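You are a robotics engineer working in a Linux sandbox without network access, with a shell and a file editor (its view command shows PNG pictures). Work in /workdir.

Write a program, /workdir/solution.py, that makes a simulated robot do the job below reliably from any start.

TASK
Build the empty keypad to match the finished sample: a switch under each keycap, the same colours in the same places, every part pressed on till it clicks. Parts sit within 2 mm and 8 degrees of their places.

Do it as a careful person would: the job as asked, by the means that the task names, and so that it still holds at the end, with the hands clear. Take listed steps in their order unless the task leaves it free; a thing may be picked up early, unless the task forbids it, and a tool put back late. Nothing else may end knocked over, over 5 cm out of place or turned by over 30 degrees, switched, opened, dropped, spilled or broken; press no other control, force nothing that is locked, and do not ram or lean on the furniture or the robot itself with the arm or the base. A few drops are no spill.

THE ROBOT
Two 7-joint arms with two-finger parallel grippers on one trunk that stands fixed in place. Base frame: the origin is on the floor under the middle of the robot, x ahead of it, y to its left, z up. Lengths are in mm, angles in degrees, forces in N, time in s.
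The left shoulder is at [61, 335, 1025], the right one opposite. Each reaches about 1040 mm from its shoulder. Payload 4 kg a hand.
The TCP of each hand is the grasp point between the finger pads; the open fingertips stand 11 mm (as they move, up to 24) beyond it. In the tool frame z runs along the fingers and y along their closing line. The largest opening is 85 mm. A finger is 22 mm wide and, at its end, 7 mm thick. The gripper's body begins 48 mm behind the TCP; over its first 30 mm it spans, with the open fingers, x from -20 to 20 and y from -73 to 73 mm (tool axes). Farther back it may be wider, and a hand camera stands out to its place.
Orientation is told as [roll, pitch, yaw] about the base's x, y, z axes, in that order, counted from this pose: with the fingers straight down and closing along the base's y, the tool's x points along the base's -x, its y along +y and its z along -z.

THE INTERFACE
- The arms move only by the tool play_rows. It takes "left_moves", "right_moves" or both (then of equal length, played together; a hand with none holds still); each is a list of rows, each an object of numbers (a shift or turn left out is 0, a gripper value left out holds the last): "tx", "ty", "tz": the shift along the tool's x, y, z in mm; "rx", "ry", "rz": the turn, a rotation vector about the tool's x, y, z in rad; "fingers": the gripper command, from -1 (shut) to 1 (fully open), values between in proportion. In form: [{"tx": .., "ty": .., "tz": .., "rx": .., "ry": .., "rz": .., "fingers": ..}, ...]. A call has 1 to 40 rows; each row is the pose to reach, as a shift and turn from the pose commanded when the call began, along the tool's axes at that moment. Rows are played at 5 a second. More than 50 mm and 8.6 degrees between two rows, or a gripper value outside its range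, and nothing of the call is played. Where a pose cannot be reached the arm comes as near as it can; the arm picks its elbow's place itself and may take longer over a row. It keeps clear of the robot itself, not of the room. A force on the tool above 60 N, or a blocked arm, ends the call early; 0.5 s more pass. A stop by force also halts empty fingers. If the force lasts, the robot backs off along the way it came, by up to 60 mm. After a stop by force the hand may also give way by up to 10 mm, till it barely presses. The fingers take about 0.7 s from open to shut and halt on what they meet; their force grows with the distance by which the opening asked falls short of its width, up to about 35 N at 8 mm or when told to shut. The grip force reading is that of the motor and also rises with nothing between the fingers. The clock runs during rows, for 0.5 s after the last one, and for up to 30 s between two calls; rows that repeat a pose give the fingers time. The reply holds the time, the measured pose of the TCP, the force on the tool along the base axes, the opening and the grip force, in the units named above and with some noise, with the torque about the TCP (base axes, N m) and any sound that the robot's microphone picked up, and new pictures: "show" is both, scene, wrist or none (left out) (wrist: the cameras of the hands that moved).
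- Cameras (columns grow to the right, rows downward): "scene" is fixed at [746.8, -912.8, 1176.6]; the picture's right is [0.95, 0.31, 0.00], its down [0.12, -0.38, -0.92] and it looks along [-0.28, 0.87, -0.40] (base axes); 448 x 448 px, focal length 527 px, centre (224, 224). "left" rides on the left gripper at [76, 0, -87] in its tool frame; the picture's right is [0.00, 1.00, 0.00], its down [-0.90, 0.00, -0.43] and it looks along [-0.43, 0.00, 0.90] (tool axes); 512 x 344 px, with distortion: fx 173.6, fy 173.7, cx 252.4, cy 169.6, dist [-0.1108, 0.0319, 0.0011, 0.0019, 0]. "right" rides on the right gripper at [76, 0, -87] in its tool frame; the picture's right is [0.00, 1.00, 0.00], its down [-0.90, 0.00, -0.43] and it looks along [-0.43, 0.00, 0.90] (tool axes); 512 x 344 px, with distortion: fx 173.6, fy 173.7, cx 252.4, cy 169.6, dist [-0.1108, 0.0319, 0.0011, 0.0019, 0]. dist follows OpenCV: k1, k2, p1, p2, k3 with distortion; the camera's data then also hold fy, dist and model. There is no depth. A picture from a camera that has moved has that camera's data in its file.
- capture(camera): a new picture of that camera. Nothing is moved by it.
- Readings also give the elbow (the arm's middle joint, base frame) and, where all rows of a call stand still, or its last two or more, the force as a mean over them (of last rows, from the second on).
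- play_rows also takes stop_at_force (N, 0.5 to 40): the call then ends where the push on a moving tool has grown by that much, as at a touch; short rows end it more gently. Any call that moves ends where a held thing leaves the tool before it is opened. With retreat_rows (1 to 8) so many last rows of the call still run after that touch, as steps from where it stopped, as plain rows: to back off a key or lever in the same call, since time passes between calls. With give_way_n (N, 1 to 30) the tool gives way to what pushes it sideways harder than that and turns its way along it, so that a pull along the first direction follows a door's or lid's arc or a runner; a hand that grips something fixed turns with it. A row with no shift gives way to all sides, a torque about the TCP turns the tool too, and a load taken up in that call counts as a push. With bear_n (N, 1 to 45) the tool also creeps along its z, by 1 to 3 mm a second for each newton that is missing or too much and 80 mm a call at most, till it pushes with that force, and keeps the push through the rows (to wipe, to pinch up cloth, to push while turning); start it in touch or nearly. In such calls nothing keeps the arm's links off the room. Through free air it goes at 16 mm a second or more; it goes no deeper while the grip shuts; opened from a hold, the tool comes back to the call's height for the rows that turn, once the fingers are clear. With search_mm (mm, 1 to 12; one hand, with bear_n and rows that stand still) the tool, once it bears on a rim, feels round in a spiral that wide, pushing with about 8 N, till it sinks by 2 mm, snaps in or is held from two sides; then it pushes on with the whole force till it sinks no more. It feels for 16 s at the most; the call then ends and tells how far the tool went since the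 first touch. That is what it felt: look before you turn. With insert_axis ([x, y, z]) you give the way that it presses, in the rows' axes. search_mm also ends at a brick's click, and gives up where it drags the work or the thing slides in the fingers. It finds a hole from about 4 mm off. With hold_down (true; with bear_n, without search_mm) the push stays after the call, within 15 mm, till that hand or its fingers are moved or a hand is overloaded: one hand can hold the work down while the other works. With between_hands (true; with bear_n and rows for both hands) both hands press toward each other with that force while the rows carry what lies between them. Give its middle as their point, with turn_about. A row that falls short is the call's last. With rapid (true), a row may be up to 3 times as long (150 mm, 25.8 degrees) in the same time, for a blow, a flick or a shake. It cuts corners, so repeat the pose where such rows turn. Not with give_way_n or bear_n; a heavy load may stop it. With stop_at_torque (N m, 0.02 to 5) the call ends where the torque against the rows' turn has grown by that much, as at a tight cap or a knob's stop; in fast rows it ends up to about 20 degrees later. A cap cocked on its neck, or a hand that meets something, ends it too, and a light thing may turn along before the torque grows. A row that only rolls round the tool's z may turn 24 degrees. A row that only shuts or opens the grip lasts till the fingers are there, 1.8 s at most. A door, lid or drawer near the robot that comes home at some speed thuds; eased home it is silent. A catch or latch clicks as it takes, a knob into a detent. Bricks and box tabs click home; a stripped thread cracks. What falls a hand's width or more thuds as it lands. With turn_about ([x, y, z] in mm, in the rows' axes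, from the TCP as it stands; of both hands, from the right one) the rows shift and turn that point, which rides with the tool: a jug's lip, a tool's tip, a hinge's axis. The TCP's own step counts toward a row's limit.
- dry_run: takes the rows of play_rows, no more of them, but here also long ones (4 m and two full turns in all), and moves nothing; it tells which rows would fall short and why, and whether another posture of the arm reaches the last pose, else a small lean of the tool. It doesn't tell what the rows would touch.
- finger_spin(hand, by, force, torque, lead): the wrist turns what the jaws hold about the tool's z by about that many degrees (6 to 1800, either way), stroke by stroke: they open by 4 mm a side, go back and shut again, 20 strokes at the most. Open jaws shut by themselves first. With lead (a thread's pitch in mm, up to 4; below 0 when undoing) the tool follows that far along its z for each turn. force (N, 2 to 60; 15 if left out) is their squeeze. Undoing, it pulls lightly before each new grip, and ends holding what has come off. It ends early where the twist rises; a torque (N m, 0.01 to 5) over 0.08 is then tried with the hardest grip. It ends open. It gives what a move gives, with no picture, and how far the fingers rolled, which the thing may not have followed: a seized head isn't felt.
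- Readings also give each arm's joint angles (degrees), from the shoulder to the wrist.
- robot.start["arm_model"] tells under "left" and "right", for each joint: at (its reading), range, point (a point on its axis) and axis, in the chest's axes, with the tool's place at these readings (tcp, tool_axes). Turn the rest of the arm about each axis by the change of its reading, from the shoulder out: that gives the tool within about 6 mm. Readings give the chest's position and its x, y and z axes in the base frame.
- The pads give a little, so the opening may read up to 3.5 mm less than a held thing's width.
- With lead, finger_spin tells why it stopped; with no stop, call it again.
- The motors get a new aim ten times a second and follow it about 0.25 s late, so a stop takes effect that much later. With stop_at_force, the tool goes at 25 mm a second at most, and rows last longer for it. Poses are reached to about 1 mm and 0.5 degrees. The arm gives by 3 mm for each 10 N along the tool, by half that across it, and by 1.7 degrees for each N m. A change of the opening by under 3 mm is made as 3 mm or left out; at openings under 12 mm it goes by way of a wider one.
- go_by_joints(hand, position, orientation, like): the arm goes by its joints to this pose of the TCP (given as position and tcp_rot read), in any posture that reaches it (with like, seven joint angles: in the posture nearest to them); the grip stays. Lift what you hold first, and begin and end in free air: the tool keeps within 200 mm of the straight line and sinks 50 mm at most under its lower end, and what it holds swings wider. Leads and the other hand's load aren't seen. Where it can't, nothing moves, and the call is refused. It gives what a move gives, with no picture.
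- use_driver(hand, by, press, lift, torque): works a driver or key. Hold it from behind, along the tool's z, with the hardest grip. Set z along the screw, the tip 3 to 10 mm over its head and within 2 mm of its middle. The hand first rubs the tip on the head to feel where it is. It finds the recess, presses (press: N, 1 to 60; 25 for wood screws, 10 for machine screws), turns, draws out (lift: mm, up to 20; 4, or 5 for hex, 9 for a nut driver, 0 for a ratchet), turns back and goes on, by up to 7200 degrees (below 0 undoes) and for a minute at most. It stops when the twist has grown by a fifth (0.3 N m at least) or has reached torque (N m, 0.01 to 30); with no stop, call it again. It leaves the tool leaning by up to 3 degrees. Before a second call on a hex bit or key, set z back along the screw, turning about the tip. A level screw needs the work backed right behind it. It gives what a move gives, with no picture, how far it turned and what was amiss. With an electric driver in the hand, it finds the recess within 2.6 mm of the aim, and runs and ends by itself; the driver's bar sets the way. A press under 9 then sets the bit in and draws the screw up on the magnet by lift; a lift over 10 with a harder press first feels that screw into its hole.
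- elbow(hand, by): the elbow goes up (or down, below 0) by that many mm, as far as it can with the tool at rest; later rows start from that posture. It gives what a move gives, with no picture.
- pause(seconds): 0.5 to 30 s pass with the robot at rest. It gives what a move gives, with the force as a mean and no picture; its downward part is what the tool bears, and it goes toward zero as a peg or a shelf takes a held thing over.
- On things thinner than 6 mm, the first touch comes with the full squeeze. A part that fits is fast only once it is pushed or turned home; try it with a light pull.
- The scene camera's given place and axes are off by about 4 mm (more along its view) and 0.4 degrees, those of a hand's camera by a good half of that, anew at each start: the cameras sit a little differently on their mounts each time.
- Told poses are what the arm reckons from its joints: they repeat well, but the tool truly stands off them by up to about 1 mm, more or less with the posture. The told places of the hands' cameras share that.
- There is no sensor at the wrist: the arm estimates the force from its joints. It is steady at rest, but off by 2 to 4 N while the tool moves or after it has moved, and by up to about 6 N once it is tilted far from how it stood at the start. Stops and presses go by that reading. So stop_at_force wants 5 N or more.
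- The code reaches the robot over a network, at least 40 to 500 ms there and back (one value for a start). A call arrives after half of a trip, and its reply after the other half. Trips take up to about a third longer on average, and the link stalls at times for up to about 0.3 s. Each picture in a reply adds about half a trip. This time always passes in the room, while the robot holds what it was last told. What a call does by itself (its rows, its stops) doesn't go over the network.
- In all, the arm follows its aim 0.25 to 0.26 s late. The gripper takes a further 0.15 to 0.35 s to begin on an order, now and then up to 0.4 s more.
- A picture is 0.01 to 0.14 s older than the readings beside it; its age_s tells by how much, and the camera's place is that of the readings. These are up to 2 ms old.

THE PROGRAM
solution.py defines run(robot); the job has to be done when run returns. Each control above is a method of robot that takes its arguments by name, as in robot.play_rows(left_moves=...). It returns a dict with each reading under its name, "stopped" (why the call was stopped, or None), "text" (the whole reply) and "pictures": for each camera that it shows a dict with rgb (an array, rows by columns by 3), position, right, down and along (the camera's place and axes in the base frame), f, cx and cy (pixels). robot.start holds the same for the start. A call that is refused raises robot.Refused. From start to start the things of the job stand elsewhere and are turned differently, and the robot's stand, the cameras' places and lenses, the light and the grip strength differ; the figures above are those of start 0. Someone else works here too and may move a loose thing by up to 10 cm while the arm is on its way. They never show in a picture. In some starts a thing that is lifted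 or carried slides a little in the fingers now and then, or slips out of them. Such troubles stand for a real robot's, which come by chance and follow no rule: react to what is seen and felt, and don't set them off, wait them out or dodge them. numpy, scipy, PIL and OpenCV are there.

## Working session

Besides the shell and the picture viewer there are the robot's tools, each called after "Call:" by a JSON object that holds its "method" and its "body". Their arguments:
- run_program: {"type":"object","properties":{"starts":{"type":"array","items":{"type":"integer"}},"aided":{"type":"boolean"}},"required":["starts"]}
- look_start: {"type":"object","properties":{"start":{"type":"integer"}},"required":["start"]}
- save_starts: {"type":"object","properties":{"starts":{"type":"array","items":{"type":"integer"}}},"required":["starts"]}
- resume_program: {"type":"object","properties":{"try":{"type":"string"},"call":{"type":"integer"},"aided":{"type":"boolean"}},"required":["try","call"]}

Start 0 reads:
time_s: 0.0
left_position: [443.6, 122.8, 1062.1]
left_tcp_rot: [-0.1, -0.1, 0.0]
left_contact_force: [0.0, 0.0, 0.0]
left_torque: [0.0, 0.0, 0.0]
left_width: 85.1
left_gripper_force: 0.0
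left_joint angles: [6.9, 20.2, -30.9, 81.8, 10.3, 80.7, 142.1]
left_elbow: [201.9, 319.2, 1421.1]
right_position: [463.9, -284.0, 1077.0]
right_tcp_rot: [0.0, -0.1, 0.0]
right_contact_force: [0.0, 0.0, 0.0]
right_torque: [0.0, 0.0, 0.0]
right_width: 85.1
right_gripper_force: 0.0
right_joint angles: [-40.7, 31.9, -79.7, 84.1, 31.3, 89.5, 142.6]
right_elbow: [217.0, -479.1, 1386.1]
chest position: [-0.0, 0.0, 1024.7]
chest axes: [[1.0, -0.0002, 0.0], [0.0002, 1.0, 0.0], [0.0, 0.0, 1.0]]
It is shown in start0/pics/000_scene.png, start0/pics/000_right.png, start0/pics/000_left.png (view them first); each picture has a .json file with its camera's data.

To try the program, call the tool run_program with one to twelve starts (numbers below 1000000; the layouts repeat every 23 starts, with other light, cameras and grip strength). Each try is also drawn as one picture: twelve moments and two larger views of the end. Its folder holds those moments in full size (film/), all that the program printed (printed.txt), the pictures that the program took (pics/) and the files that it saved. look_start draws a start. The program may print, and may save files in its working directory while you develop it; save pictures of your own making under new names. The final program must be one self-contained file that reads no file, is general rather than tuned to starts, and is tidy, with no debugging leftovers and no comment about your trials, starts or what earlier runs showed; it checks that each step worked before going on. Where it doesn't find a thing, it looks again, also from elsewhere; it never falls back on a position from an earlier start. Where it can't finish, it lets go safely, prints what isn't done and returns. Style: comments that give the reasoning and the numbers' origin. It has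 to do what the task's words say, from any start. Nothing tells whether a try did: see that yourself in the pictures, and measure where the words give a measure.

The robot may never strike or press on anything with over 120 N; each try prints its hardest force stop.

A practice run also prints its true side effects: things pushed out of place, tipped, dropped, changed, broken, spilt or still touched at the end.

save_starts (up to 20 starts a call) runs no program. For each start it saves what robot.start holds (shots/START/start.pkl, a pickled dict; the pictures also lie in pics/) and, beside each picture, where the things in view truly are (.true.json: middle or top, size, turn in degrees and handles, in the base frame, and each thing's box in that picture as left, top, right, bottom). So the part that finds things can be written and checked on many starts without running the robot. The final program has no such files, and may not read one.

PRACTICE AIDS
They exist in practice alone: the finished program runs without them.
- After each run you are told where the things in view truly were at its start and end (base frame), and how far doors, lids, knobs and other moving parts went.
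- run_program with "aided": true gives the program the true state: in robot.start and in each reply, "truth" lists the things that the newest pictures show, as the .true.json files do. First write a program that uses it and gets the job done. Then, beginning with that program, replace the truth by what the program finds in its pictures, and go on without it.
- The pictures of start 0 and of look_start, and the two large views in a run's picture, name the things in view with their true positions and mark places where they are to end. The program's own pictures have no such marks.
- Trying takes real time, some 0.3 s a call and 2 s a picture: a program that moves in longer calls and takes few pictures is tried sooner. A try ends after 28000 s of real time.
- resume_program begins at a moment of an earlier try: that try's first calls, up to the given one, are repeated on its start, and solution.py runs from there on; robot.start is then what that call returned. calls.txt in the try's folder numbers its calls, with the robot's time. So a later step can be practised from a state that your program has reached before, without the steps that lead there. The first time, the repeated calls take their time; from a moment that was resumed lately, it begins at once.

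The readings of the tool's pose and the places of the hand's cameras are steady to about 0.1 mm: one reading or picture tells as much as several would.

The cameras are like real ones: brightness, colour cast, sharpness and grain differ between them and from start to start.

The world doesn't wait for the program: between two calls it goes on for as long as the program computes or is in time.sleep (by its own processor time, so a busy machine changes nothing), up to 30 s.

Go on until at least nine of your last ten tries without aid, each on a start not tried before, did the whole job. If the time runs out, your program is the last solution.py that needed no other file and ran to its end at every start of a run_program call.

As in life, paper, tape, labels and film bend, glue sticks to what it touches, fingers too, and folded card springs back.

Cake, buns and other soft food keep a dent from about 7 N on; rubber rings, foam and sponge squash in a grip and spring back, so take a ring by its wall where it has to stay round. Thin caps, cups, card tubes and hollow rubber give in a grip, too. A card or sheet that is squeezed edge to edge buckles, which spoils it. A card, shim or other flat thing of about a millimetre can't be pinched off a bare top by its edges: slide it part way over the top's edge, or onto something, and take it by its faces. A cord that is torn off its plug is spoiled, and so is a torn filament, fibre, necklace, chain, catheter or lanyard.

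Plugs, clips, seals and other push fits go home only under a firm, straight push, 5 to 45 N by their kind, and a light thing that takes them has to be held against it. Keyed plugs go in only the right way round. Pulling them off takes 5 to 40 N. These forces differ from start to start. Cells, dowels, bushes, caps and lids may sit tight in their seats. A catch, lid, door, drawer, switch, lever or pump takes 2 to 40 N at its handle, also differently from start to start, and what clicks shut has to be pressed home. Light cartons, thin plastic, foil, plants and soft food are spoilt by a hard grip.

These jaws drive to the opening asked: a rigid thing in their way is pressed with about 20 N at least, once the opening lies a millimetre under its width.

```bash
cd /workdir; ls -laR . | head -50; cat start0/pics/*.json; nproc; free -g; python3 -V
```

```text
.:
total 16
drwxr-xr-x  4 agent agent 4096 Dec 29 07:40 .
drwxr-xr-x 22 root  root  4096 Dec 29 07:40 ..
drwxr-xr-x  2 agent agent 4096 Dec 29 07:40 pics
drwxr-xr-x  3 agent agent 4096 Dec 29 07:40 start0

./pics:
total 8
drwxr-xr-x 2 agent agent 4096 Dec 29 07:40 .
drwxr-xr-x 4 agent agent 4096 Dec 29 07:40 ..

./start0:
total 12
drwxr-xr-x 3 agent agent 4096 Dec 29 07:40 .
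drwxr-xr-x 4 agent agent 4096 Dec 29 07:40 ..
drwxr-xr-x 2 agent agent 4096 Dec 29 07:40 pics

./start0/pics:
total 832
drwxr-xr-x 2 agent agent   4096 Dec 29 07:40 .
drwxr-xr-x 3 agent agent   4096 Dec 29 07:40 ..
-rw-r--r-- 1 agent agent    272 Jan  1  1970 000_left.json
-rw-r--r-- 1 agent agent 268969 Jan  1  1970 000_left.png
-rw-r--r-- 1 agent agent    266 Jan  1  1970 000_right.json
-rw-r--r-- 1 agent agent 253185 Jan  1  1970 000_right.png
-rw-r--r-- 1 agent agent    195 Jan  1  1970 000_scene.json
-rw-r--r-- 1 agent agent 303928 Jan  1  1970 000_scene.png
{"position": [367.2, 123.0, 1149.2], "right": [-0.0008, 1.0, -0.0019], "down": [0.9017, 0.0015, 0.4324], "along": [0.4324, -0.0014, -0.9017], "f": 173.6, "cx": 252.4, "cy": 169.6, "fy": 173.7, "dist": [-0.1108, 0.0319, 0.0011, 0.0019, 0], "model": "radial", "age_s": 0.11}{"position": [388.0, -283.9, 1164.1], "right": [-0.0001, 1.0, 0.0], "down": [0.9018, 0.0, 0.4321], "along": [0.4321, 0.0001, -0.9018], "f": 173.6, "cx": 252.4, "cy": 169.6, "fy": 173.7, "dist": [-0.1108, 0.0319, 0.0011, 0.0019, 0], "model": "radial", "age_s": 0.102}{"position": [746.8, -912.8, 1176.6], "right": [0.952, 0.3061, 0.0], "down": [0.1216, -0.3782, -0.9177], "along": [-0.2809, 0.8736, -0.3973], "f": 527.4, "cx": 224.0, "cy": 224.0, "age_s": 0.114}2
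               total        used        free      shared  buff/cache   available
Mem:               3           0           3           0           0           3
Swap:              0           0           0
Python 3.13.15
```

View /workdir/start0/pics/000_scene.png

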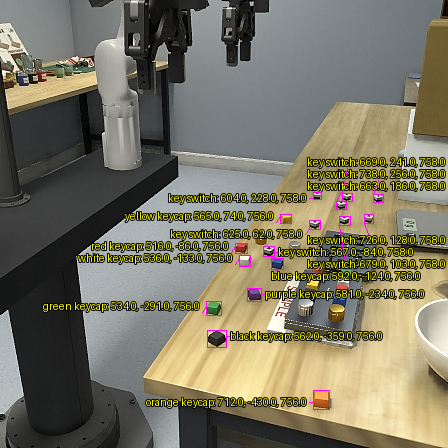

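View /workdir/start0/pics/000_right.png

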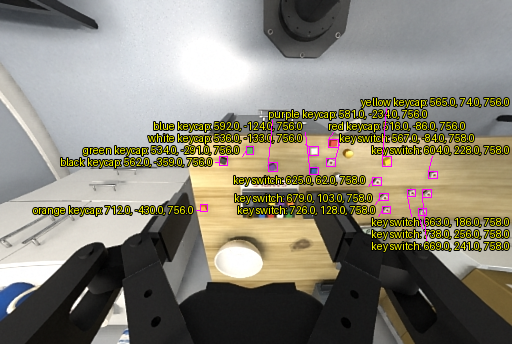

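View /workdir/start0/pics/000_left.png

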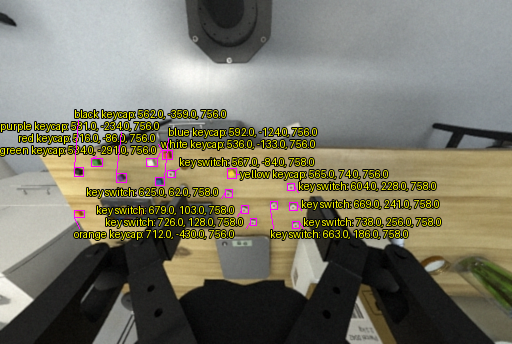

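Call:
{"method": "save_starts", "body": {"starts": [0,1,2,3,4,5,6,7,8,9,10,11]}}

```text
shots/0: start.pkl, pics/000_scene.true.json, pics/000_right.true.json, pics/000_left.true.json
shots/1: start.pkl, pics/000_scene.true.json, pics/000_right.true.json, pics/000_left.true.json
shots/2: start.pkl, pics/000_scene.true.json, pics/000_right.true.json, pics/000_left.true.json
shots/3: start.pkl, pics/000_scene.true.json, pics/000_right.true.json, pics/000_left.true.json
shots/4: start.pkl, pics/000_scene.true.json, pics/000_right.true.json, pics/000_left.true.json
shots/5: start.pkl, pics/000_scene.true.json, pics/000_right.true.json, pics/000_left.true.json
shots/6: start.pkl, pics/000_scene.true.json, pics/000_right.true.json, pics/000_left.true.json
shots/7: start.pkl, pics/000_scene.true.json, pics/000_right.true.json, pics/000_left.true.json
shots/8: start.pkl, pics/000_scene.true.json, pics/000_right.true.json, pics/000_left.true.json
shots/9: start.pkl, pics/000_scene.true.json, pics/000_right.true.json, pics/000_left.true.json
shots/10: start.pkl, pics/000_scene.true.json, pics/000_right.true.json, pics/000_left.true.json
shots/11: start.pkl, pics/000_scene.true.json, pics/000_right.true.json, pics/000_left.true.json
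```

Call:
{"method": "look_start", "body": {"start": 1}}

```text
time_s: 0.0
left_position: [512.8, 284.2, 1002.0]
left_tcp_rot: [0.0, -0.1, 0.0]
left_contact_force: [0.0, 0.0, 0.0]
left_torque: [0.0, 0.0, 0.0]
left_width: 85.2
left_gripper_force: 0.0
left_joint angles: [-29.0, 32.8, -57.1, 85.8, 27.9, 76.6, 149.5]
left_elbow: [250.9, 445.0, 1382.0]
right_position: [492.5, -229.9, 1001.3]
right_tcp_rot: [0.0, 0.0, 0.0]
right_contact_force: [0.0, 0.0, 0.0]
right_torque: [0.0, 0.0, 0.0]
right_width: 85.2
right_gripper_force: 0.0
right_joint angles: [-21.5, 30.3, -54.6, 88.0, 25.2, 74.8, 143.9]
right_elbow: [250.1, -414.0, 1391.0]
chest position: [0.0, 0.0, 1024.9]
chest axes: [[1.0, -0.0002, 0.0], [0.0002, 1.0, 0.0], [0.0, 0.0, 1.0]]
pictures: runs/002_start1/pics/000_scene.png, runs/002_start1/pics/000_right.png, runs/002_start1/pics/000_left.png
```

```bash
cd /workdir; ls -R shots/0 runs; cat shots/0/pics/000_scene.true.json; echo; python3 -c "
import pickle
d=pickle.load(open('shots/0/start.pkl','rb'))
for k,v in d.items():
    if k=='pictures':
        for c,p in v.items(): print(c,{a:(b if a!='rgb' else b.shape) for a,b in p.items()})
    else: print(k,v)
"; pip list 2>/dev/null
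```

```text
runs:
002_start1

runs/002_start1:
pics

runs/002_start1/pics:
000_left.json
000_left.png
000_right.json
000_right.png
000_scene.json
000_scene.png

shots/0:
pics
start.pkl

shots/0/pics:
000_left.json
000_left.png
000_left.true.json
000_right.json
000_right.png
000_right.true.json
000_scene.json
000_scene.png
000_scene.true.json
{"time_s": 0.0, "things": [{"name": "key switch", "centre": [663.0, 186.0, 758.0], "size": [15.0, 15.0, 16.0], "yaw": 126.0, "tilt": 0, "foot_top_z": [750.0, 765.0], "box": [336, 201, 346, 209]}, {"name": "key switch", "centre": [625.0, 62.0, 758.0], "size": [15.0, 15.0, 16.0], "yaw": -24.0, "tilt": 0, "foot_top_z": [750.0, 765.0], "box": [309, 220, 320, 229]}, {"name": "key switch", "centre": [604.0, 228.0, 758.0], "size": [15.0, 15.0, 16.0], "yaw": -166.0, "tilt": 0, "foot_top_z": [750.0, 765.0], "box": [313, 192, 321, 199]}, {"name": "key switch", "centre": [567.0, -84.0, 758.0], "size": [15.0, 15.0, 16.0], "yaw": 75.0, "tilt": 0, "foot_top_z": [750.0, 765.0], "box": [263, 246, 274, 256]}, {"name": "key switch", "centre": [738.0, 256.0, 758.0], "size": [15.0, 15.0, 16.0], "yaw": 34.0, "tilt": 0, "foot_top_z": [750.0, 765.0], "box": [373, 194, 383, 202]}, {"name": "key switch", "centre": [726.0, 128.0, 758.0], "size": [15.0, 15.0, 16.0], "yaw": -101.0, "tilt": 0, "foot_top_z": [750.0, 765.0], "box": [364, 214, 373, 223]}, {"name": "key switch", "centre": [679.0, 103.0, 758.0], "size": [15.0, 15.0, 16.0], "yaw": 58.0, "tilt": 0, "foot_top_z": [750.0, 765.0], "box": [339, 216, 350, 225]}, {"name": "key switch", "centre": [669.0, 241.0, 758.0], "size": [15.0, 15.0, 16.0], "yaw": -128.0, "tilt": 0, "foot_top_z": [750.0, 765.0], "box": [342, 193, 352, 201]}, {"name": "green keycap", "centre": [534.0, -291.0, 756.0], "size": [18.0, 18.0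, 12.0], "yaw": 92.0, "tilt": 0, "foot_top_z": [750.0, 761.0], "box": [206, 301, 221, 315]}, {"name": "white keycap", "centre": [536.0, -133.0, 756.0], "size": [18.0, 18.0, 12.0], "yaw": -171.0, "tilt": 0, "foot_top_z": [750.0, 761.0], "box": [239, 255, 250, 266]}, {"name": "red keycap", "centre": [516.0, -86.0, 756.0], "size": [18.0, 18.0, 12.0], "yaw": -87.0, "tilt": 0, "foot_top_z": [750.0, 761.0], "box": [235, 243, 247, 253]}, {"name": "blue keycap", "centre": [592.0, -124.0, 756.0], "size": [18.0, 18.0, 12.0], "yaw": -180.0, "tilt": 0, "foot_top_z": [750.0, 761.0], "box": [271, 258, 283, 269]}, {"name": "orange keycap", "centre": [712.0, -430.0, 756.0], "size": [18.0, 18.0, 12.0], "yaw": -83.0, "tilt": 0, "foot_top_z": [750.0, 761.0], "box": [313, 390, 329, 409]}, {"name": "purple keycap", "centre": [581.0, -234.0, 756.0], "size": [18.0, 18.0, 12.0], "yaw": 27.0, "tilt": 0, "foot_top_z": [750.0, 761.0], "box": [247, 288, 261, 301]}, {"name": "yellow keycap", "centre": [565.0, 74.0, 756.0], "size": [18.0, 18.0, 12.0], "yaw": -60.0, "tilt": 0, "foot_top_z": [750.0, 761.0], "box": [280, 214, 291, 223]}, {"name": "black keycap", "centre": [562.0, -359.0, 756.0], "size": [18.0, 18.0, 12.0], "yaw": -24.0, "tilt": 0, "foot_top_z": [750.0, 761.0], "box": [207, 330, 226, 347]}]}
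stopped None
text time_s: 0.0
left_position: [443.6, 122.8, 1062.1]
left_tcp_rot: [-0.1, -0.1, 0.0]
left_contact_force: [0.0, 0.0, 0.0]
left_torque: [0.0, 0.0, 0.0]
left_width: 85.1
left_gripper_force: 0.0
left_joint angles: [6.9, 20.2, -30.9, 81.8, 10.3, 80.7, 142.1]
left_elbow: [201.9, 319.2, 1421.1]
right_position: [463.9, -284.0, 1077.0]
right_tcp_rot: [0.0, -0.1, 0.0]
right_contact_force: [0.0, 0.0, 0.0]
right_torque: [0.0, 0.0, 0.0]
right_width: 85.1
right_gripper_force: 0.0
right_joint angles: [-40.7, 31.9, -79.7, 84.1, 31.3, 89.5, 142.6]
right_elbow: [217.0, -479.1, 1386.1]
chest position: [-0.0, 0.0, 1024.7]
chest axes: [[1.0, -0.0002, 0.0], [0.0002, 1.0, 0.0], [0.0, 0.0, 1.0]]
time_s 0.0
left_position [443.6, 122.8, 1062.1]
left_tcp_rot [-0.1, -0.1, 0.0]
left_contact_force [0.0, 0.0, 0.0]
left_torque [0.0, 0.0, 0.0]
left_width 85.1
left_gripper_force 0.0
left_joint angles [6.9, 20.2, -30.9, 81.8, 10.3, 80.7, 142.1]
left_elbow [201.9, 319.2, 1421.1]
right_position [463.9, -284.0, 1077.0]
right_tcp_rot [0.0, -0.1, 0.0]
right_contact_force [0.0, 0.0, 0.0]
right_torque [0.0, 0.0, 0.0]
right_width 85.1
right_gripper_force 0.0
right_joint angles [-40.7, 31.9, -79.7, 84.1, 31.3, 89.5, 142.6]
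right_elbow [217.0, -479.1, 1386.1]
chest position [-0.0, 0.0, 1024.7]
chest axes [[1.0, -0.0002, 0.0], [0.0002, 1.0, 0.0], [0.0, 0.0, 1.0]]
scene {'position': array([ 746.8, -912.8, 1176.6]), 'right': array([0.952 , 0.3061, 0.    ]), 'down': array([ 0.1216, -0.3782, -0.9177]), 'along': array([-0.2809,  0.8736, -0.3973]), 'f': 527.4, 'cx': 224.0, 'cy': 224.0, 'age_s': 0.114, 'rgb': (448, 448, 3)}
right {'position': array([ 388. , -283.9, 1164.1]), 'right': array([-1.e-04,  1.e+00,  0.e+00]), 'down': array([0.9018, 0.    , 0.4321]), 'along': array([ 4.321e-01,  1.000e-04, -9.018e-01]), 'f': 173.6, 'cx': 252.4, 'cy': 169.6, 'fy': 173.7, 'dist': array([-0.1108,  0.0319,  0.0011,  0.0019,  0.    ]), 'model': 'radial', 'age_s': 0.102, 'rgb': (344, 512, 3)}
left {'position': array([ 367.2,  123. , 1149.2]), 'right': array([-8.0e-04,  1.0e+00, -1.9e-03]), 'down': array([0.9017, 0.0015, 0.4324]), 'along': array([ 0.4324, -0.0014, -0.9017]), 'f': 173.6, 'cx': 252.4, 'cy': 169.6, 'fy': 173.7, 'dist': array([-0.1108,  0.0319,  0.0011,  0.0019,  0.    ]), 'model': 'radial', 'age_s': 0.11, 'rgb': (344, 512, 3)}
arm_model {'left': {'at': [6.88, 20.21, -30.89, 81.8, 10.32, 80.67, 142.14], 'range': [[-175.0, 175.0], [-126.0, 126.0], [-175.0, 175.0], [2.0, 145.0], [-175.0, 175.0], [-117.0, 117.0], [-175.0, 175.0]], 'point': [[60.0, 330.0, -128.4], [60.6, 335.3, 0.0], [133.6, 333.0, 197.4], [202.0, 319.2, 396.0], [360.8, 187.9, 363.8], [443.3, 123.5, 346.9], [443.4, 123.1, 179.5]], 'axis': [[0.0, 0.0, -1.0], [0.1198, 0.9928, 0.0], [0.3431, -0.0414, 0.9384], [0.581, 0.7943, -0.1774], [0.7795, -0.6058, -0.1596], [0.6136, 0.7896, -0.0005], [0.0017, -0.002, -1.0]], 'slides': [False, False, False, False, False, False, False], 'tcp': [443.7, 122.8, 37.4], 'tool_axes': [[-1.0, -0.0002, -0.0017],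 [-0.0002, 1.0, -0.002], [0.0017, -0.002, -1.0]]}, 'right': {'at': [-40.73, 31.85, -79.67, 84.13, 31.32, 89.53, 142.61], 'range': [[-175.0, 175.0], [-126.0, 126.0], [-175.0, 175.0], [2.0, 145.0], [-175.0, 175.0], [-117.0, 117.0], [-175.0, 175.0]], 'point': [[60.0, -330.0, -128.4], [56.5, -334.1, 0.0], [136.5, -411.4, 178.7], [217.3, -479.5, 360.7], [379.6, -348.5, 362.5], [463.6, -284.0, 361.7], [463.7, -283.9, 194.3]], 'axis': [[0.0, 0.0, 1.0], [0.6525, 0.7578, 0.0], [-0.3999, 0.3444, -0.8494], [-0.5162, 0.6812, 0.5192], [-0.7943, -0.6074, 0.0073], [-0.6074, 0.7944, -0.0007], [-0.0012, 0.0, 1.0]], 'slides': [False, False, False, False, False, False, False], 'tcp': [463.9, -283.9, 52.2], 'tool_axes': [[-1.0, -0.0002, -0.0012], [-0.0002, 1.0, 0.0], [0.0012, 0.0, -1.0]]}}
```

View /workdir/runs/002_start1/pics/000_scene.png

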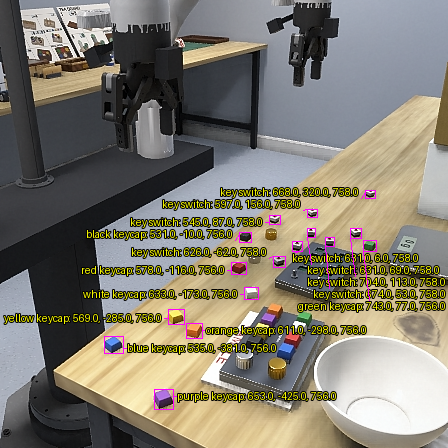

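View /workdir/v/a.png

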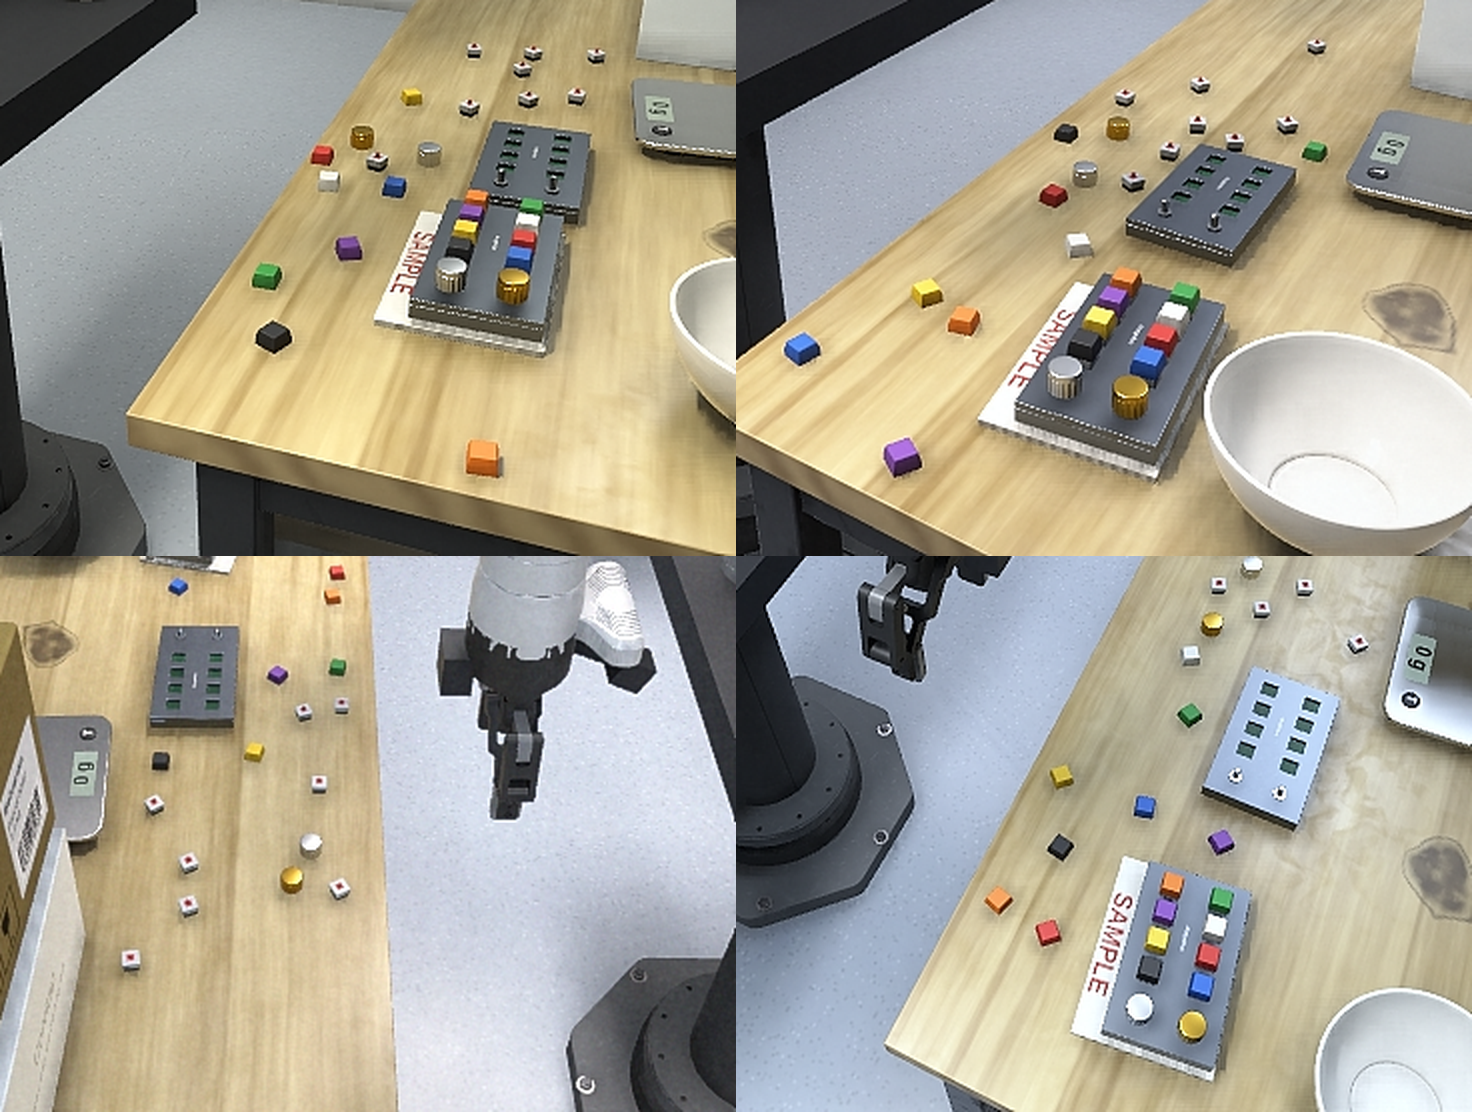

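View /workdir/v/b.png

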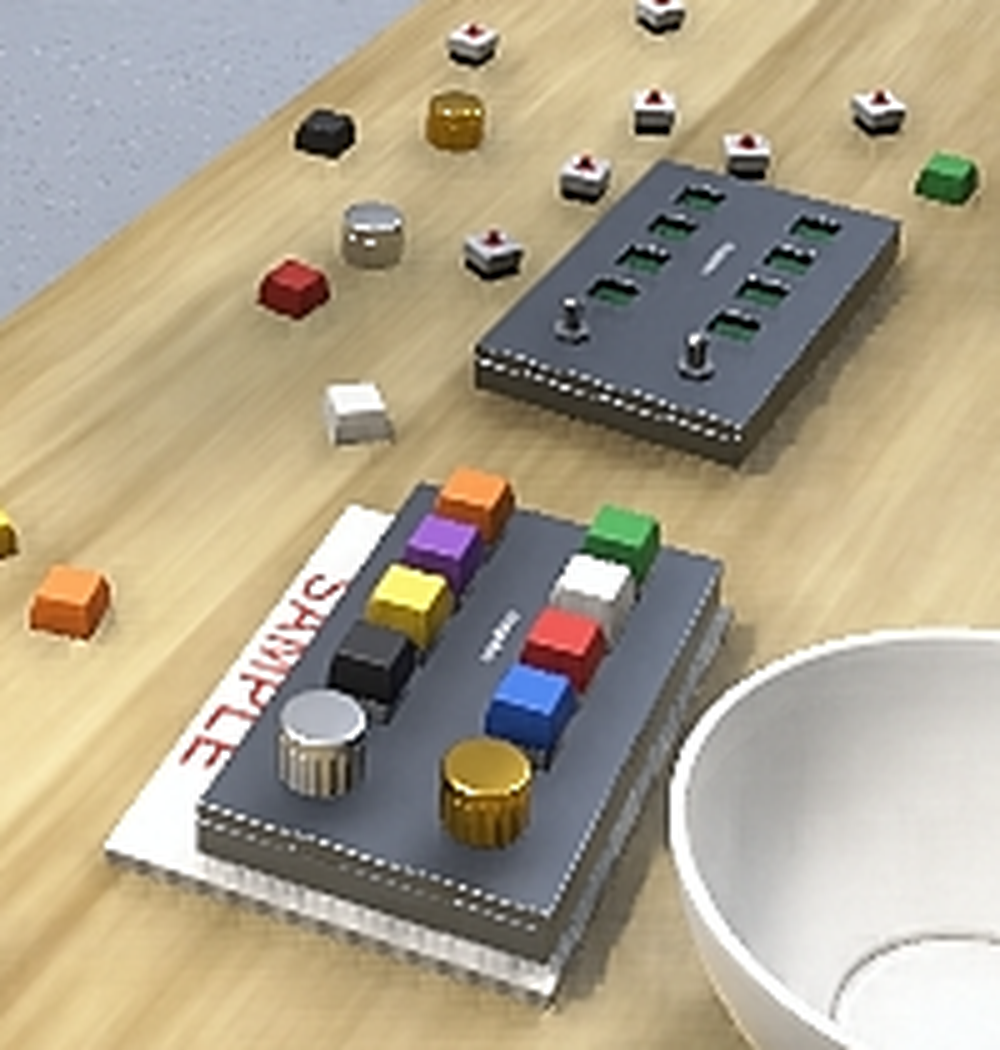

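```bash
cd /workdir; python3 -c "
from PIL import Image
o=Image.new('RGB',(448*4,448*3))
for s in range(12):
    o.paste(Image.open(f'shots/{s}/pics/000_scene.png'),((s%4)*448,(s//4)*448))
o.save('v/a.png')
o=Image.new('RGB',(512*4,344*4))
for s in range(8):
    for j,c in enumerate(['right','left']):
        i=s*2+j
        o.paste(Image.open(f'shots/{s}/pics/000_{c}.png'),((i%4)*512,(i//4)*344))
o.save('v/b.png')
import pickle
for s in range(12):
    d=pickle.load(open(f'shots/{s}/start.pkl','rb'))
    p=d['pictures']
    print(s,d['left_position'],d['right_position'],d['chest position'],p['scene']['position'],p['scene']['f'],p['left']['f'],p['right']['f'],p['left']['cx'],p['left']['cy'],p['left']['dist'],p['right']['dist'])
"
```

```text
0 [443.6, 122.8, 1062.1] [463.9, -284.0, 1077.0] [-0.0, 0.0, 1024.7] [ 746.8 -912.8 1176.6] 527.4 173.6 173.6 252.4 169.6 [-0.1108  0.0319  0.0011  0.0019  0.    ] [-0.1108  0.0319  0.0011  0.0019  0.    ]
1 [512.8, 284.2, 1002.0] [492.5, -229.9, 1001.3] [0.0, 0.0, 1024.9] [ 958.7 -789.7 1209.3] 534.2 173.6 173.6 252.4 169.6 [-0.1108  0.0319  0.0011  0.0019  0.    ] [-0.1108  0.0319  0.0011  0.0019  0.    ]
2 [483.0, 249.6, 1017.1] [500.2, -212.7, 1051.5] [-0.2, 0.0, 1024.7] [ 635.6  881.3 1703.3] 615.4 173.6 173.6 252.4 169.6 [-0.1108  0.0319  0.0011  0.0019  0.    ] [-0.1108  0.0319  0.0011  0.0019  0.    ]
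3 [504.4, 203.0, 1018.7] [509.5, -188.8, 1034.3] [0.0, -0.0, 1024.7] [ 734.  -538.6 1561. ] 478.6 173.6 173.6 252.4 169.6 [-0.1108  0.0319  0.0011  0.0019  0.    ] [-0.1108  0.0319  0.0011  0.0019  0.    ]
4 [508.5, 366.7, 1000.6] [437.6, -141.3, 1094.7] [0.0, 0.2, 1024.9] [ 282.3 -721.1 1168.5] 532.6 173.6 173.6 252.4 169.6 [-0.1108  0.0319  0.0011  0.0019  0.    ] [-0.1108  0.0319  0.0011  0.0019  0.    ]
5 [466.8, 280.3, 1011.9] [536.0, -88.1, 991.1] [0.0, -0.0, 1024.8] [1166.  -593.2 1108.7] 515.0 173.6 173.6 252.4 169.6 [-0.1108  0.0319  0.0011  0.0019  0.    ] [-0.1108  0.0319  0.0011  0.0019  0.    ]
6 [479.3, 255.9, 1073.4] [435.8, -146.3, 1097.4] [-0.0, 0.0, 1024.9] [1130.1  176.1 1566.5] 503.7 173.6 173.6 252.4 169.6 [-0.1108  0.0319  0.0011  0.0019  0.    ] [-0.1108  0.0319  0.0011  0.0019  0.    ]
7 [423.2, 180.4, 1088.8] [511.7, -183.0, 1040.4] [0.1, 0.0, 1024.9] [ 633.  -511.3 1617.1] 470.1 173.6 173.6 252.4 169.6 [-0.1108  0.0319  0.0011  0.0019  0.    ] [-0.1108  0.0319  0.0011  0.0019  0.    ]
8 [473.9, 266.5, 1017.2] [520.2, -157.0, 993.0] [0.1, 0.0, 1024.9] [ 697.8  772.3 1355. ] 490.9 173.6 173.6 252.4 169.6 [-0.1108  0.0319  0.0011  0.0019  0.    ] [-0.1108  0.0319  0.0011  0.0019  0.    ]
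9 [477.8, 258.8, 1056.7] [535.9, -94.5, 991.3] [-0.1, 0.1, 1024.7] [1072.8  239.4 1641.5] 513.0 173.6 173.6 252.4 169.6 [-0.1108  0.0319  0.0011  0.0019  0.    ] [-0.1108  0.0319  0.0011  0.0019  0.    ]
10 [457.0, 294.3, 1053.2] [455.2, -63.4, 1085.0] [-0.0, -0.1, 1024.8] [1053.6 -991.9 1331. ] 615.4 173.6 173.6 252.4 169.6 [-0.1108  0.0319  0.0011  0.0019  0.    ] [-0.1108  0.0319  0.0011  0.0019  0.    ]
11 [507.7, 193.4, 1030.0] [478.3, -258.3, 1051.8] [-0.0, -0.0, 1024.8] [1043.6 -771.  1184.9] 427.2 173.6 173.6 252.4 169.6 [-0.1108  0.0319  0.0011  0.0019  0.    ] [-0.1108  0.0319  0.0011  0.0019  0.    ]
```

View /workdir/v/a.png

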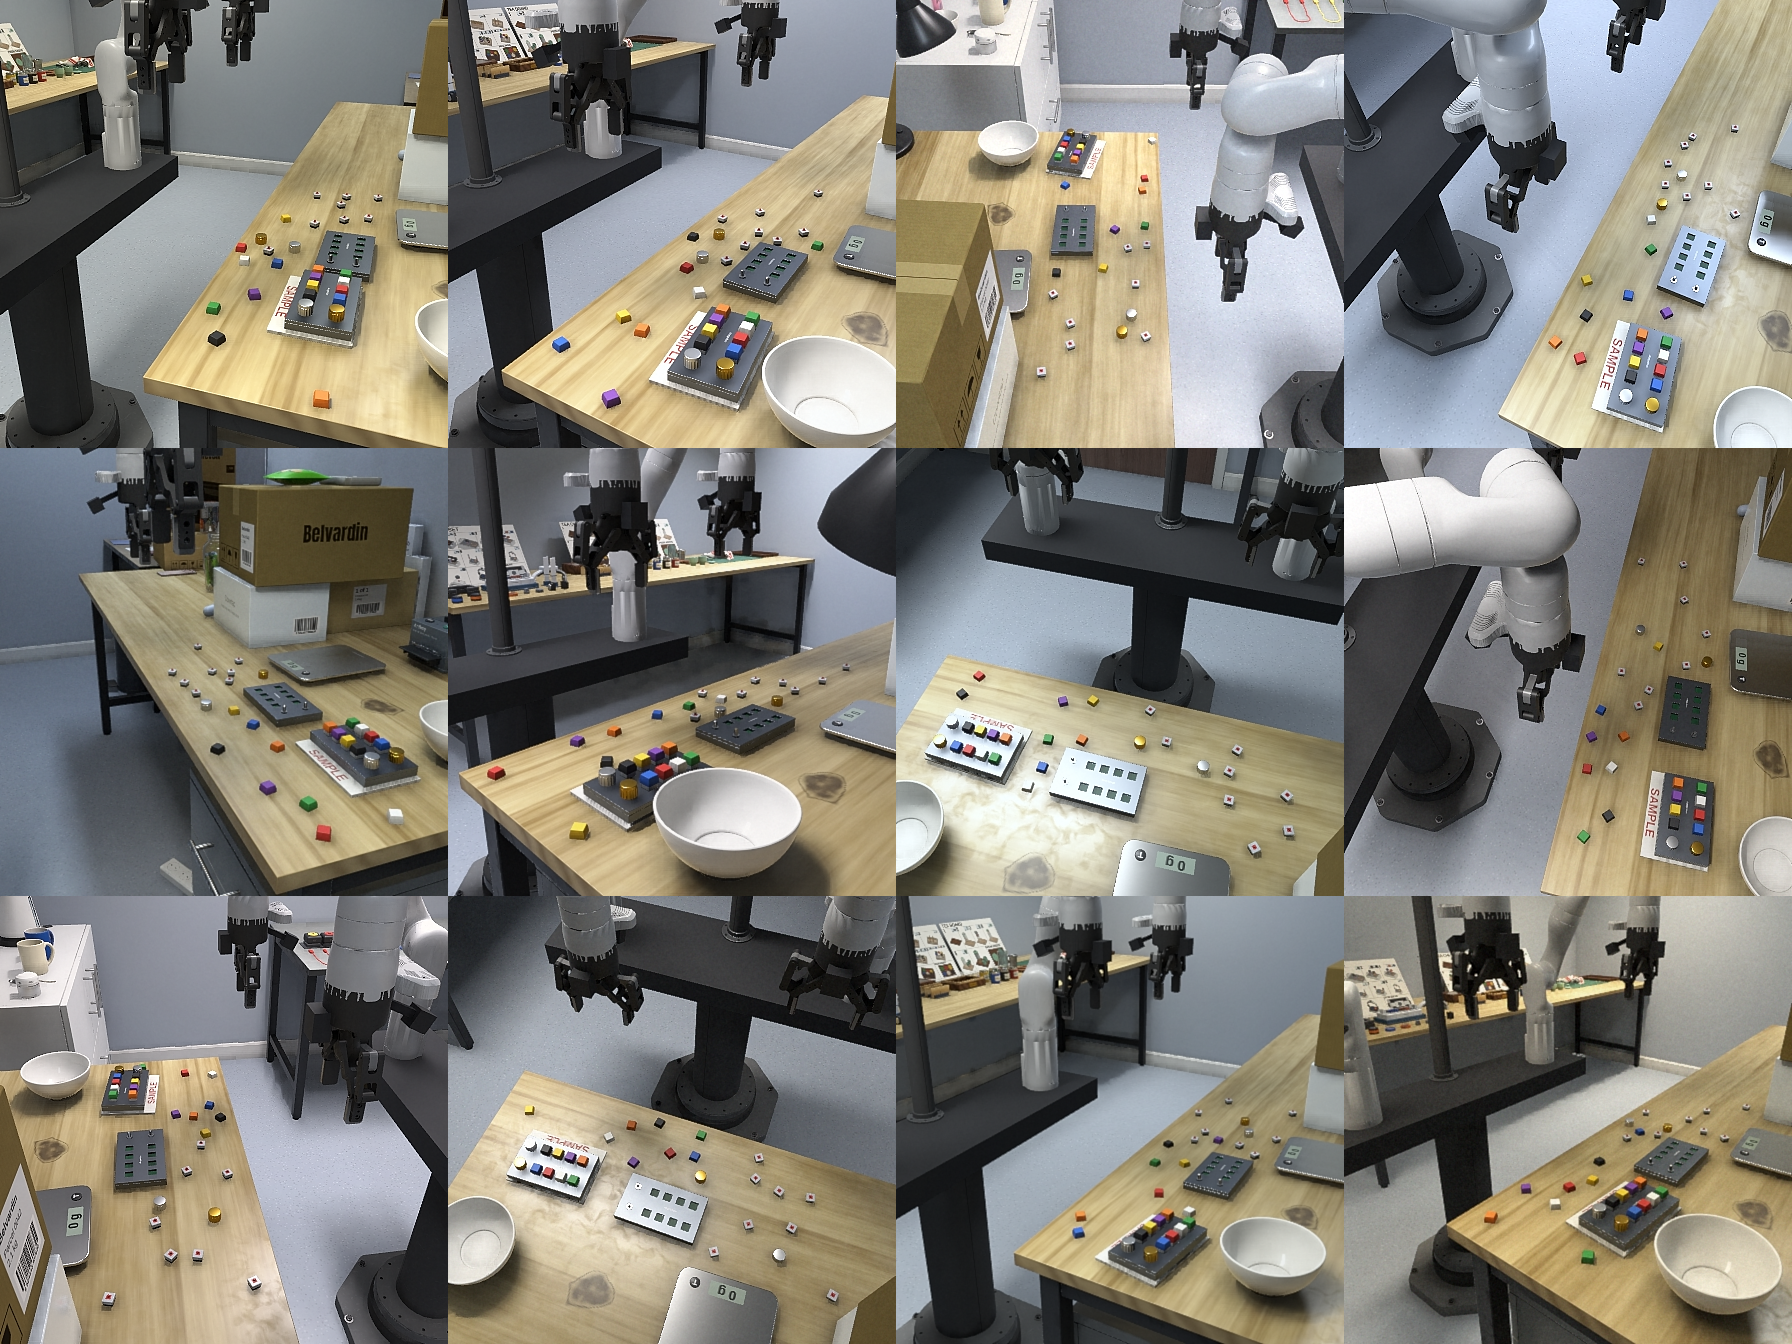

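View /workdir/v/b.png

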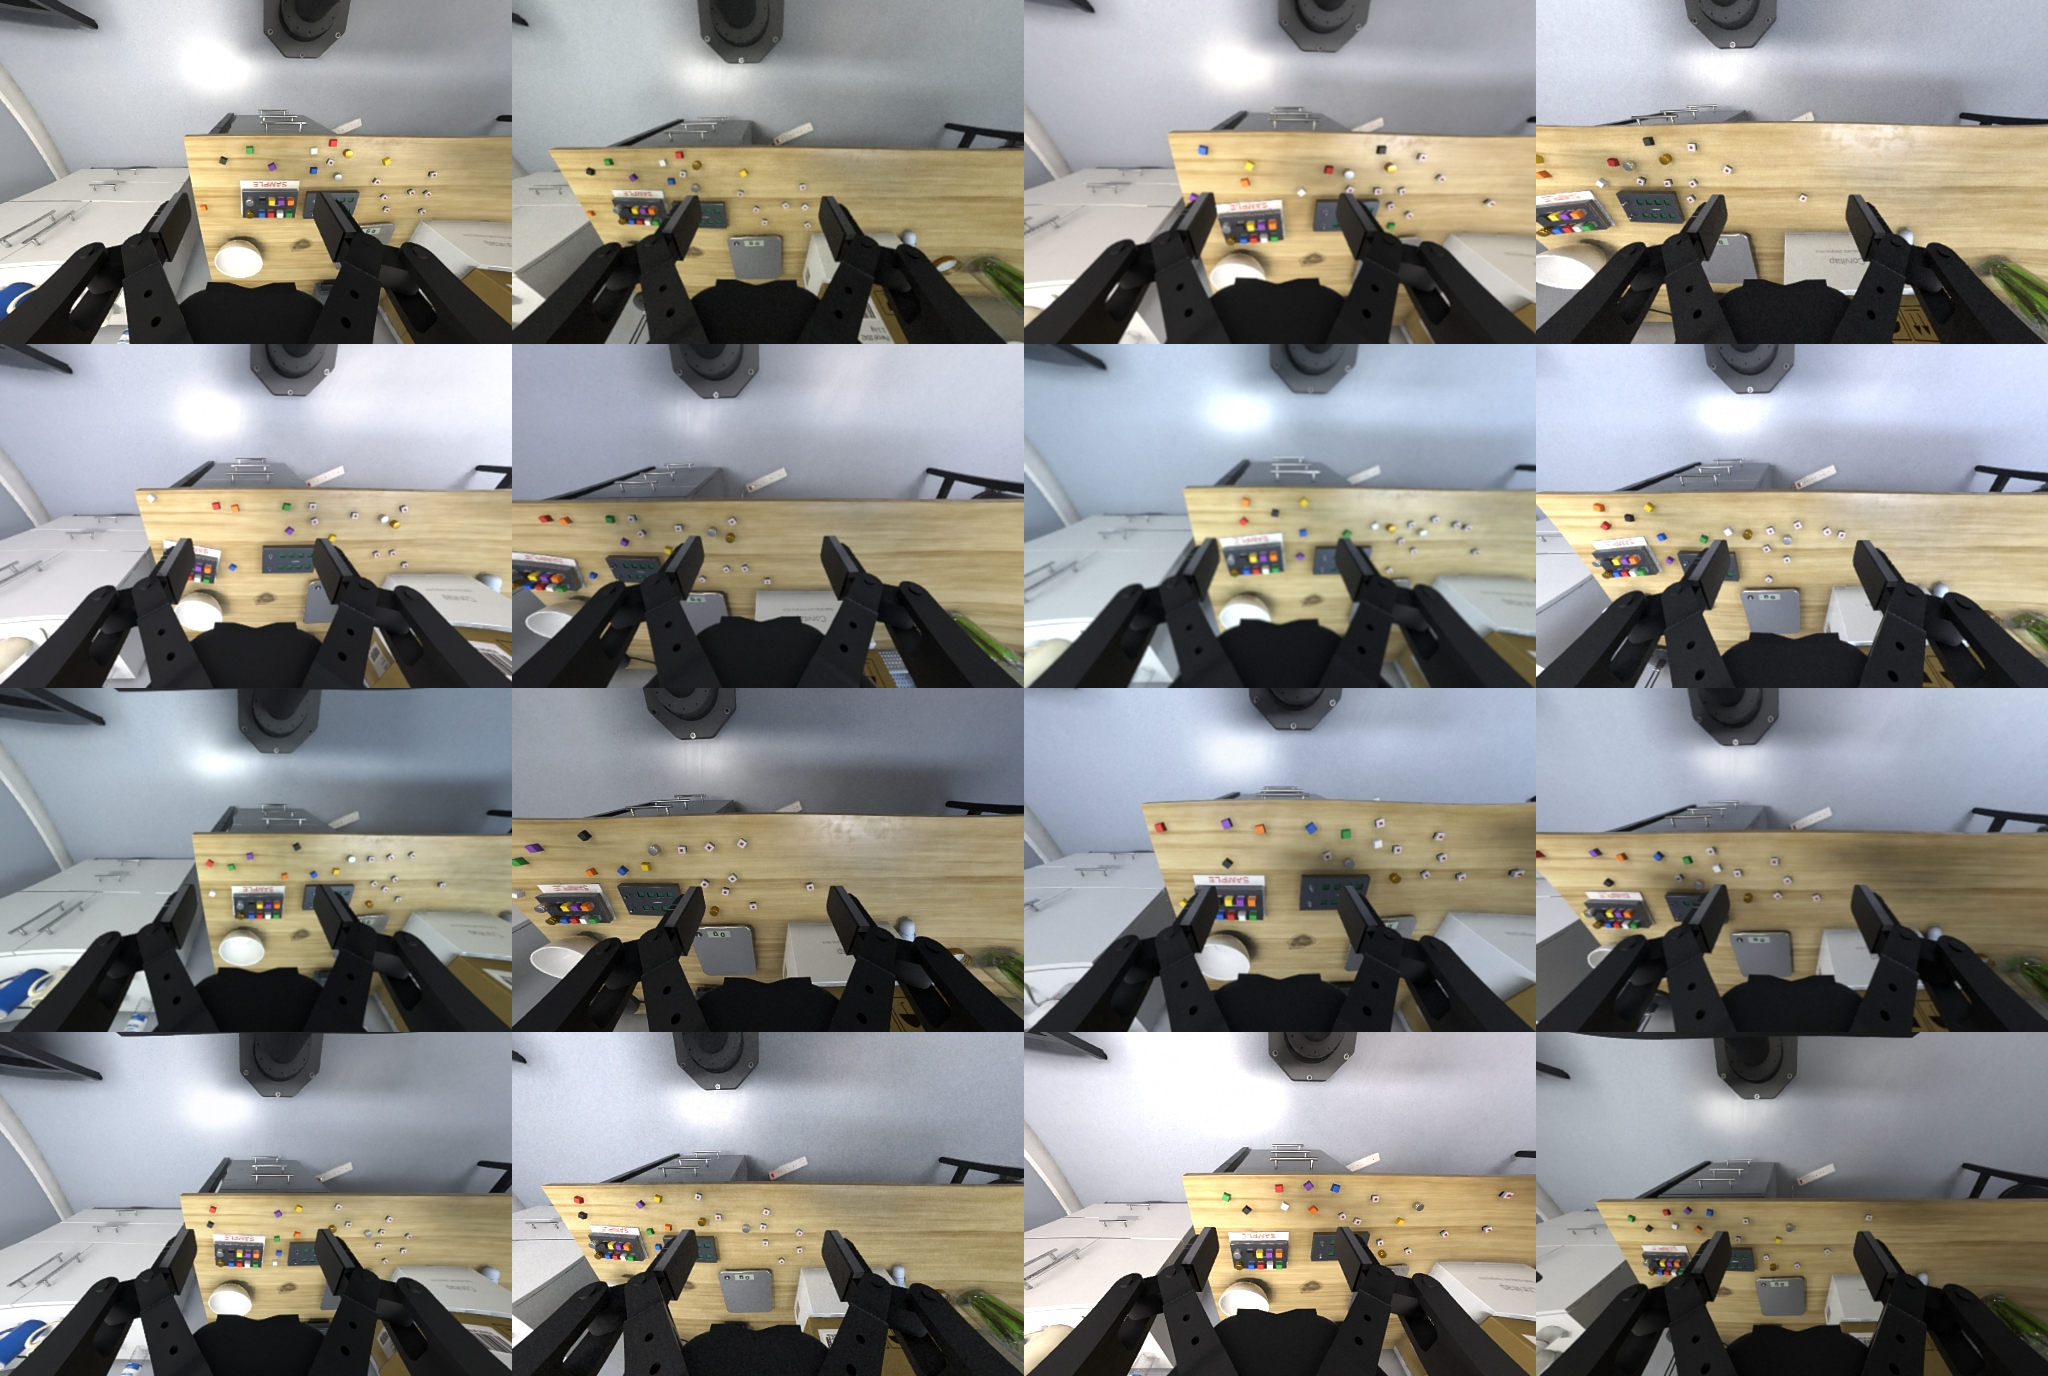

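```bash
cd /workdir; cat > util.py <<'EOF'
import numpy as np, cv2, pickle, json
from PIL import Image
def project(cam, P):
    P=np.asarray(P,float); d=P-np.asarray(cam['position'])
    z=d@np.asarray(cam['along']); x=d@np.asarray(cam['right'])/z; y=d@np.asarray(cam['down'])/z
    if cam.get('dist') is not None:
        k1,k2,p1,p2,k3=cam['dist']; r2=x*x+y*y; g=1+k1*r2+k2*r2*r2+k3*r2**3
        x,y=x*g+2*p1*x*y+p2*(r2+2*x*x), y*g+p1*(r2+2*y*y)+2*p2*x*y
    return np.stack([cam['f']*x+cam['cx'],cam.get('fy',cam['f'])*y+cam['cy']],-1)
def ortho(cam,x0,x1,y0,y1,z,res,off=0.5):
    xs=np.arange(x1,x0,-res); ys=np.arange(y1,y0,-res)
    X,Y=np.meshgrid(xs,ys,indexing='ij')
    uv=project(cam,np.stack([X,Y,np.full_like(X,z)],-1)).astype(np.float32)-off
    return cv2.remap(cam['rgb'],uv[...,0],uv[...,1],cv2.INTER_CUBIC)
def load(p):
    c=json.load(open(p[:-4]+'.json')); c['rgb']=np.array(Image.open(p).convert('RGB')); return c
def sheet(ims,n,fn):
    h=max(i.shape[0] for i in ims); w=max(i.shape[1] for i in ims)
    o=np.zeros((h*((len(ims)+n-1)//n),w*n,3),np.uint8)
    for k,i in enumerate(ims): o[(k//n)*h:(k//n)*h+i.shape[0],(k%n)*w:(k%n)*w+i.shape[1]]=i
    Image.fromarray(o).save(fn)
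EOF
python3 -c "
from util import *
ims=[]
for s in range(12):
    d=pickle.load(open(f'shots/{s}/start.pkl','rb'))
    im=ortho(d['pictures']['scene'],480,900,-500,520,765,1.7).copy()
    for sh in (335,-335):
        cv2.circle(im,(int((520-sh)/1.7),int((900-61)/1.7)),int(730/1.7),(255,0,255),1)
    for x in range(500,900,100): cv2.line(im,(0,int((900-x)/1.7)),(15,int((900-x)/1.7)),(255,0,0),1)
    for y in range(-500,520,100): cv2.line(im,(int((520-y)/1.7),0),(int((520-y)/1.7),25 if y==0 else 10),(255,0,0),1)
    ims.append(im)
sheet(ims,3,'v/a.png')
"
```

```text
(no output)
```

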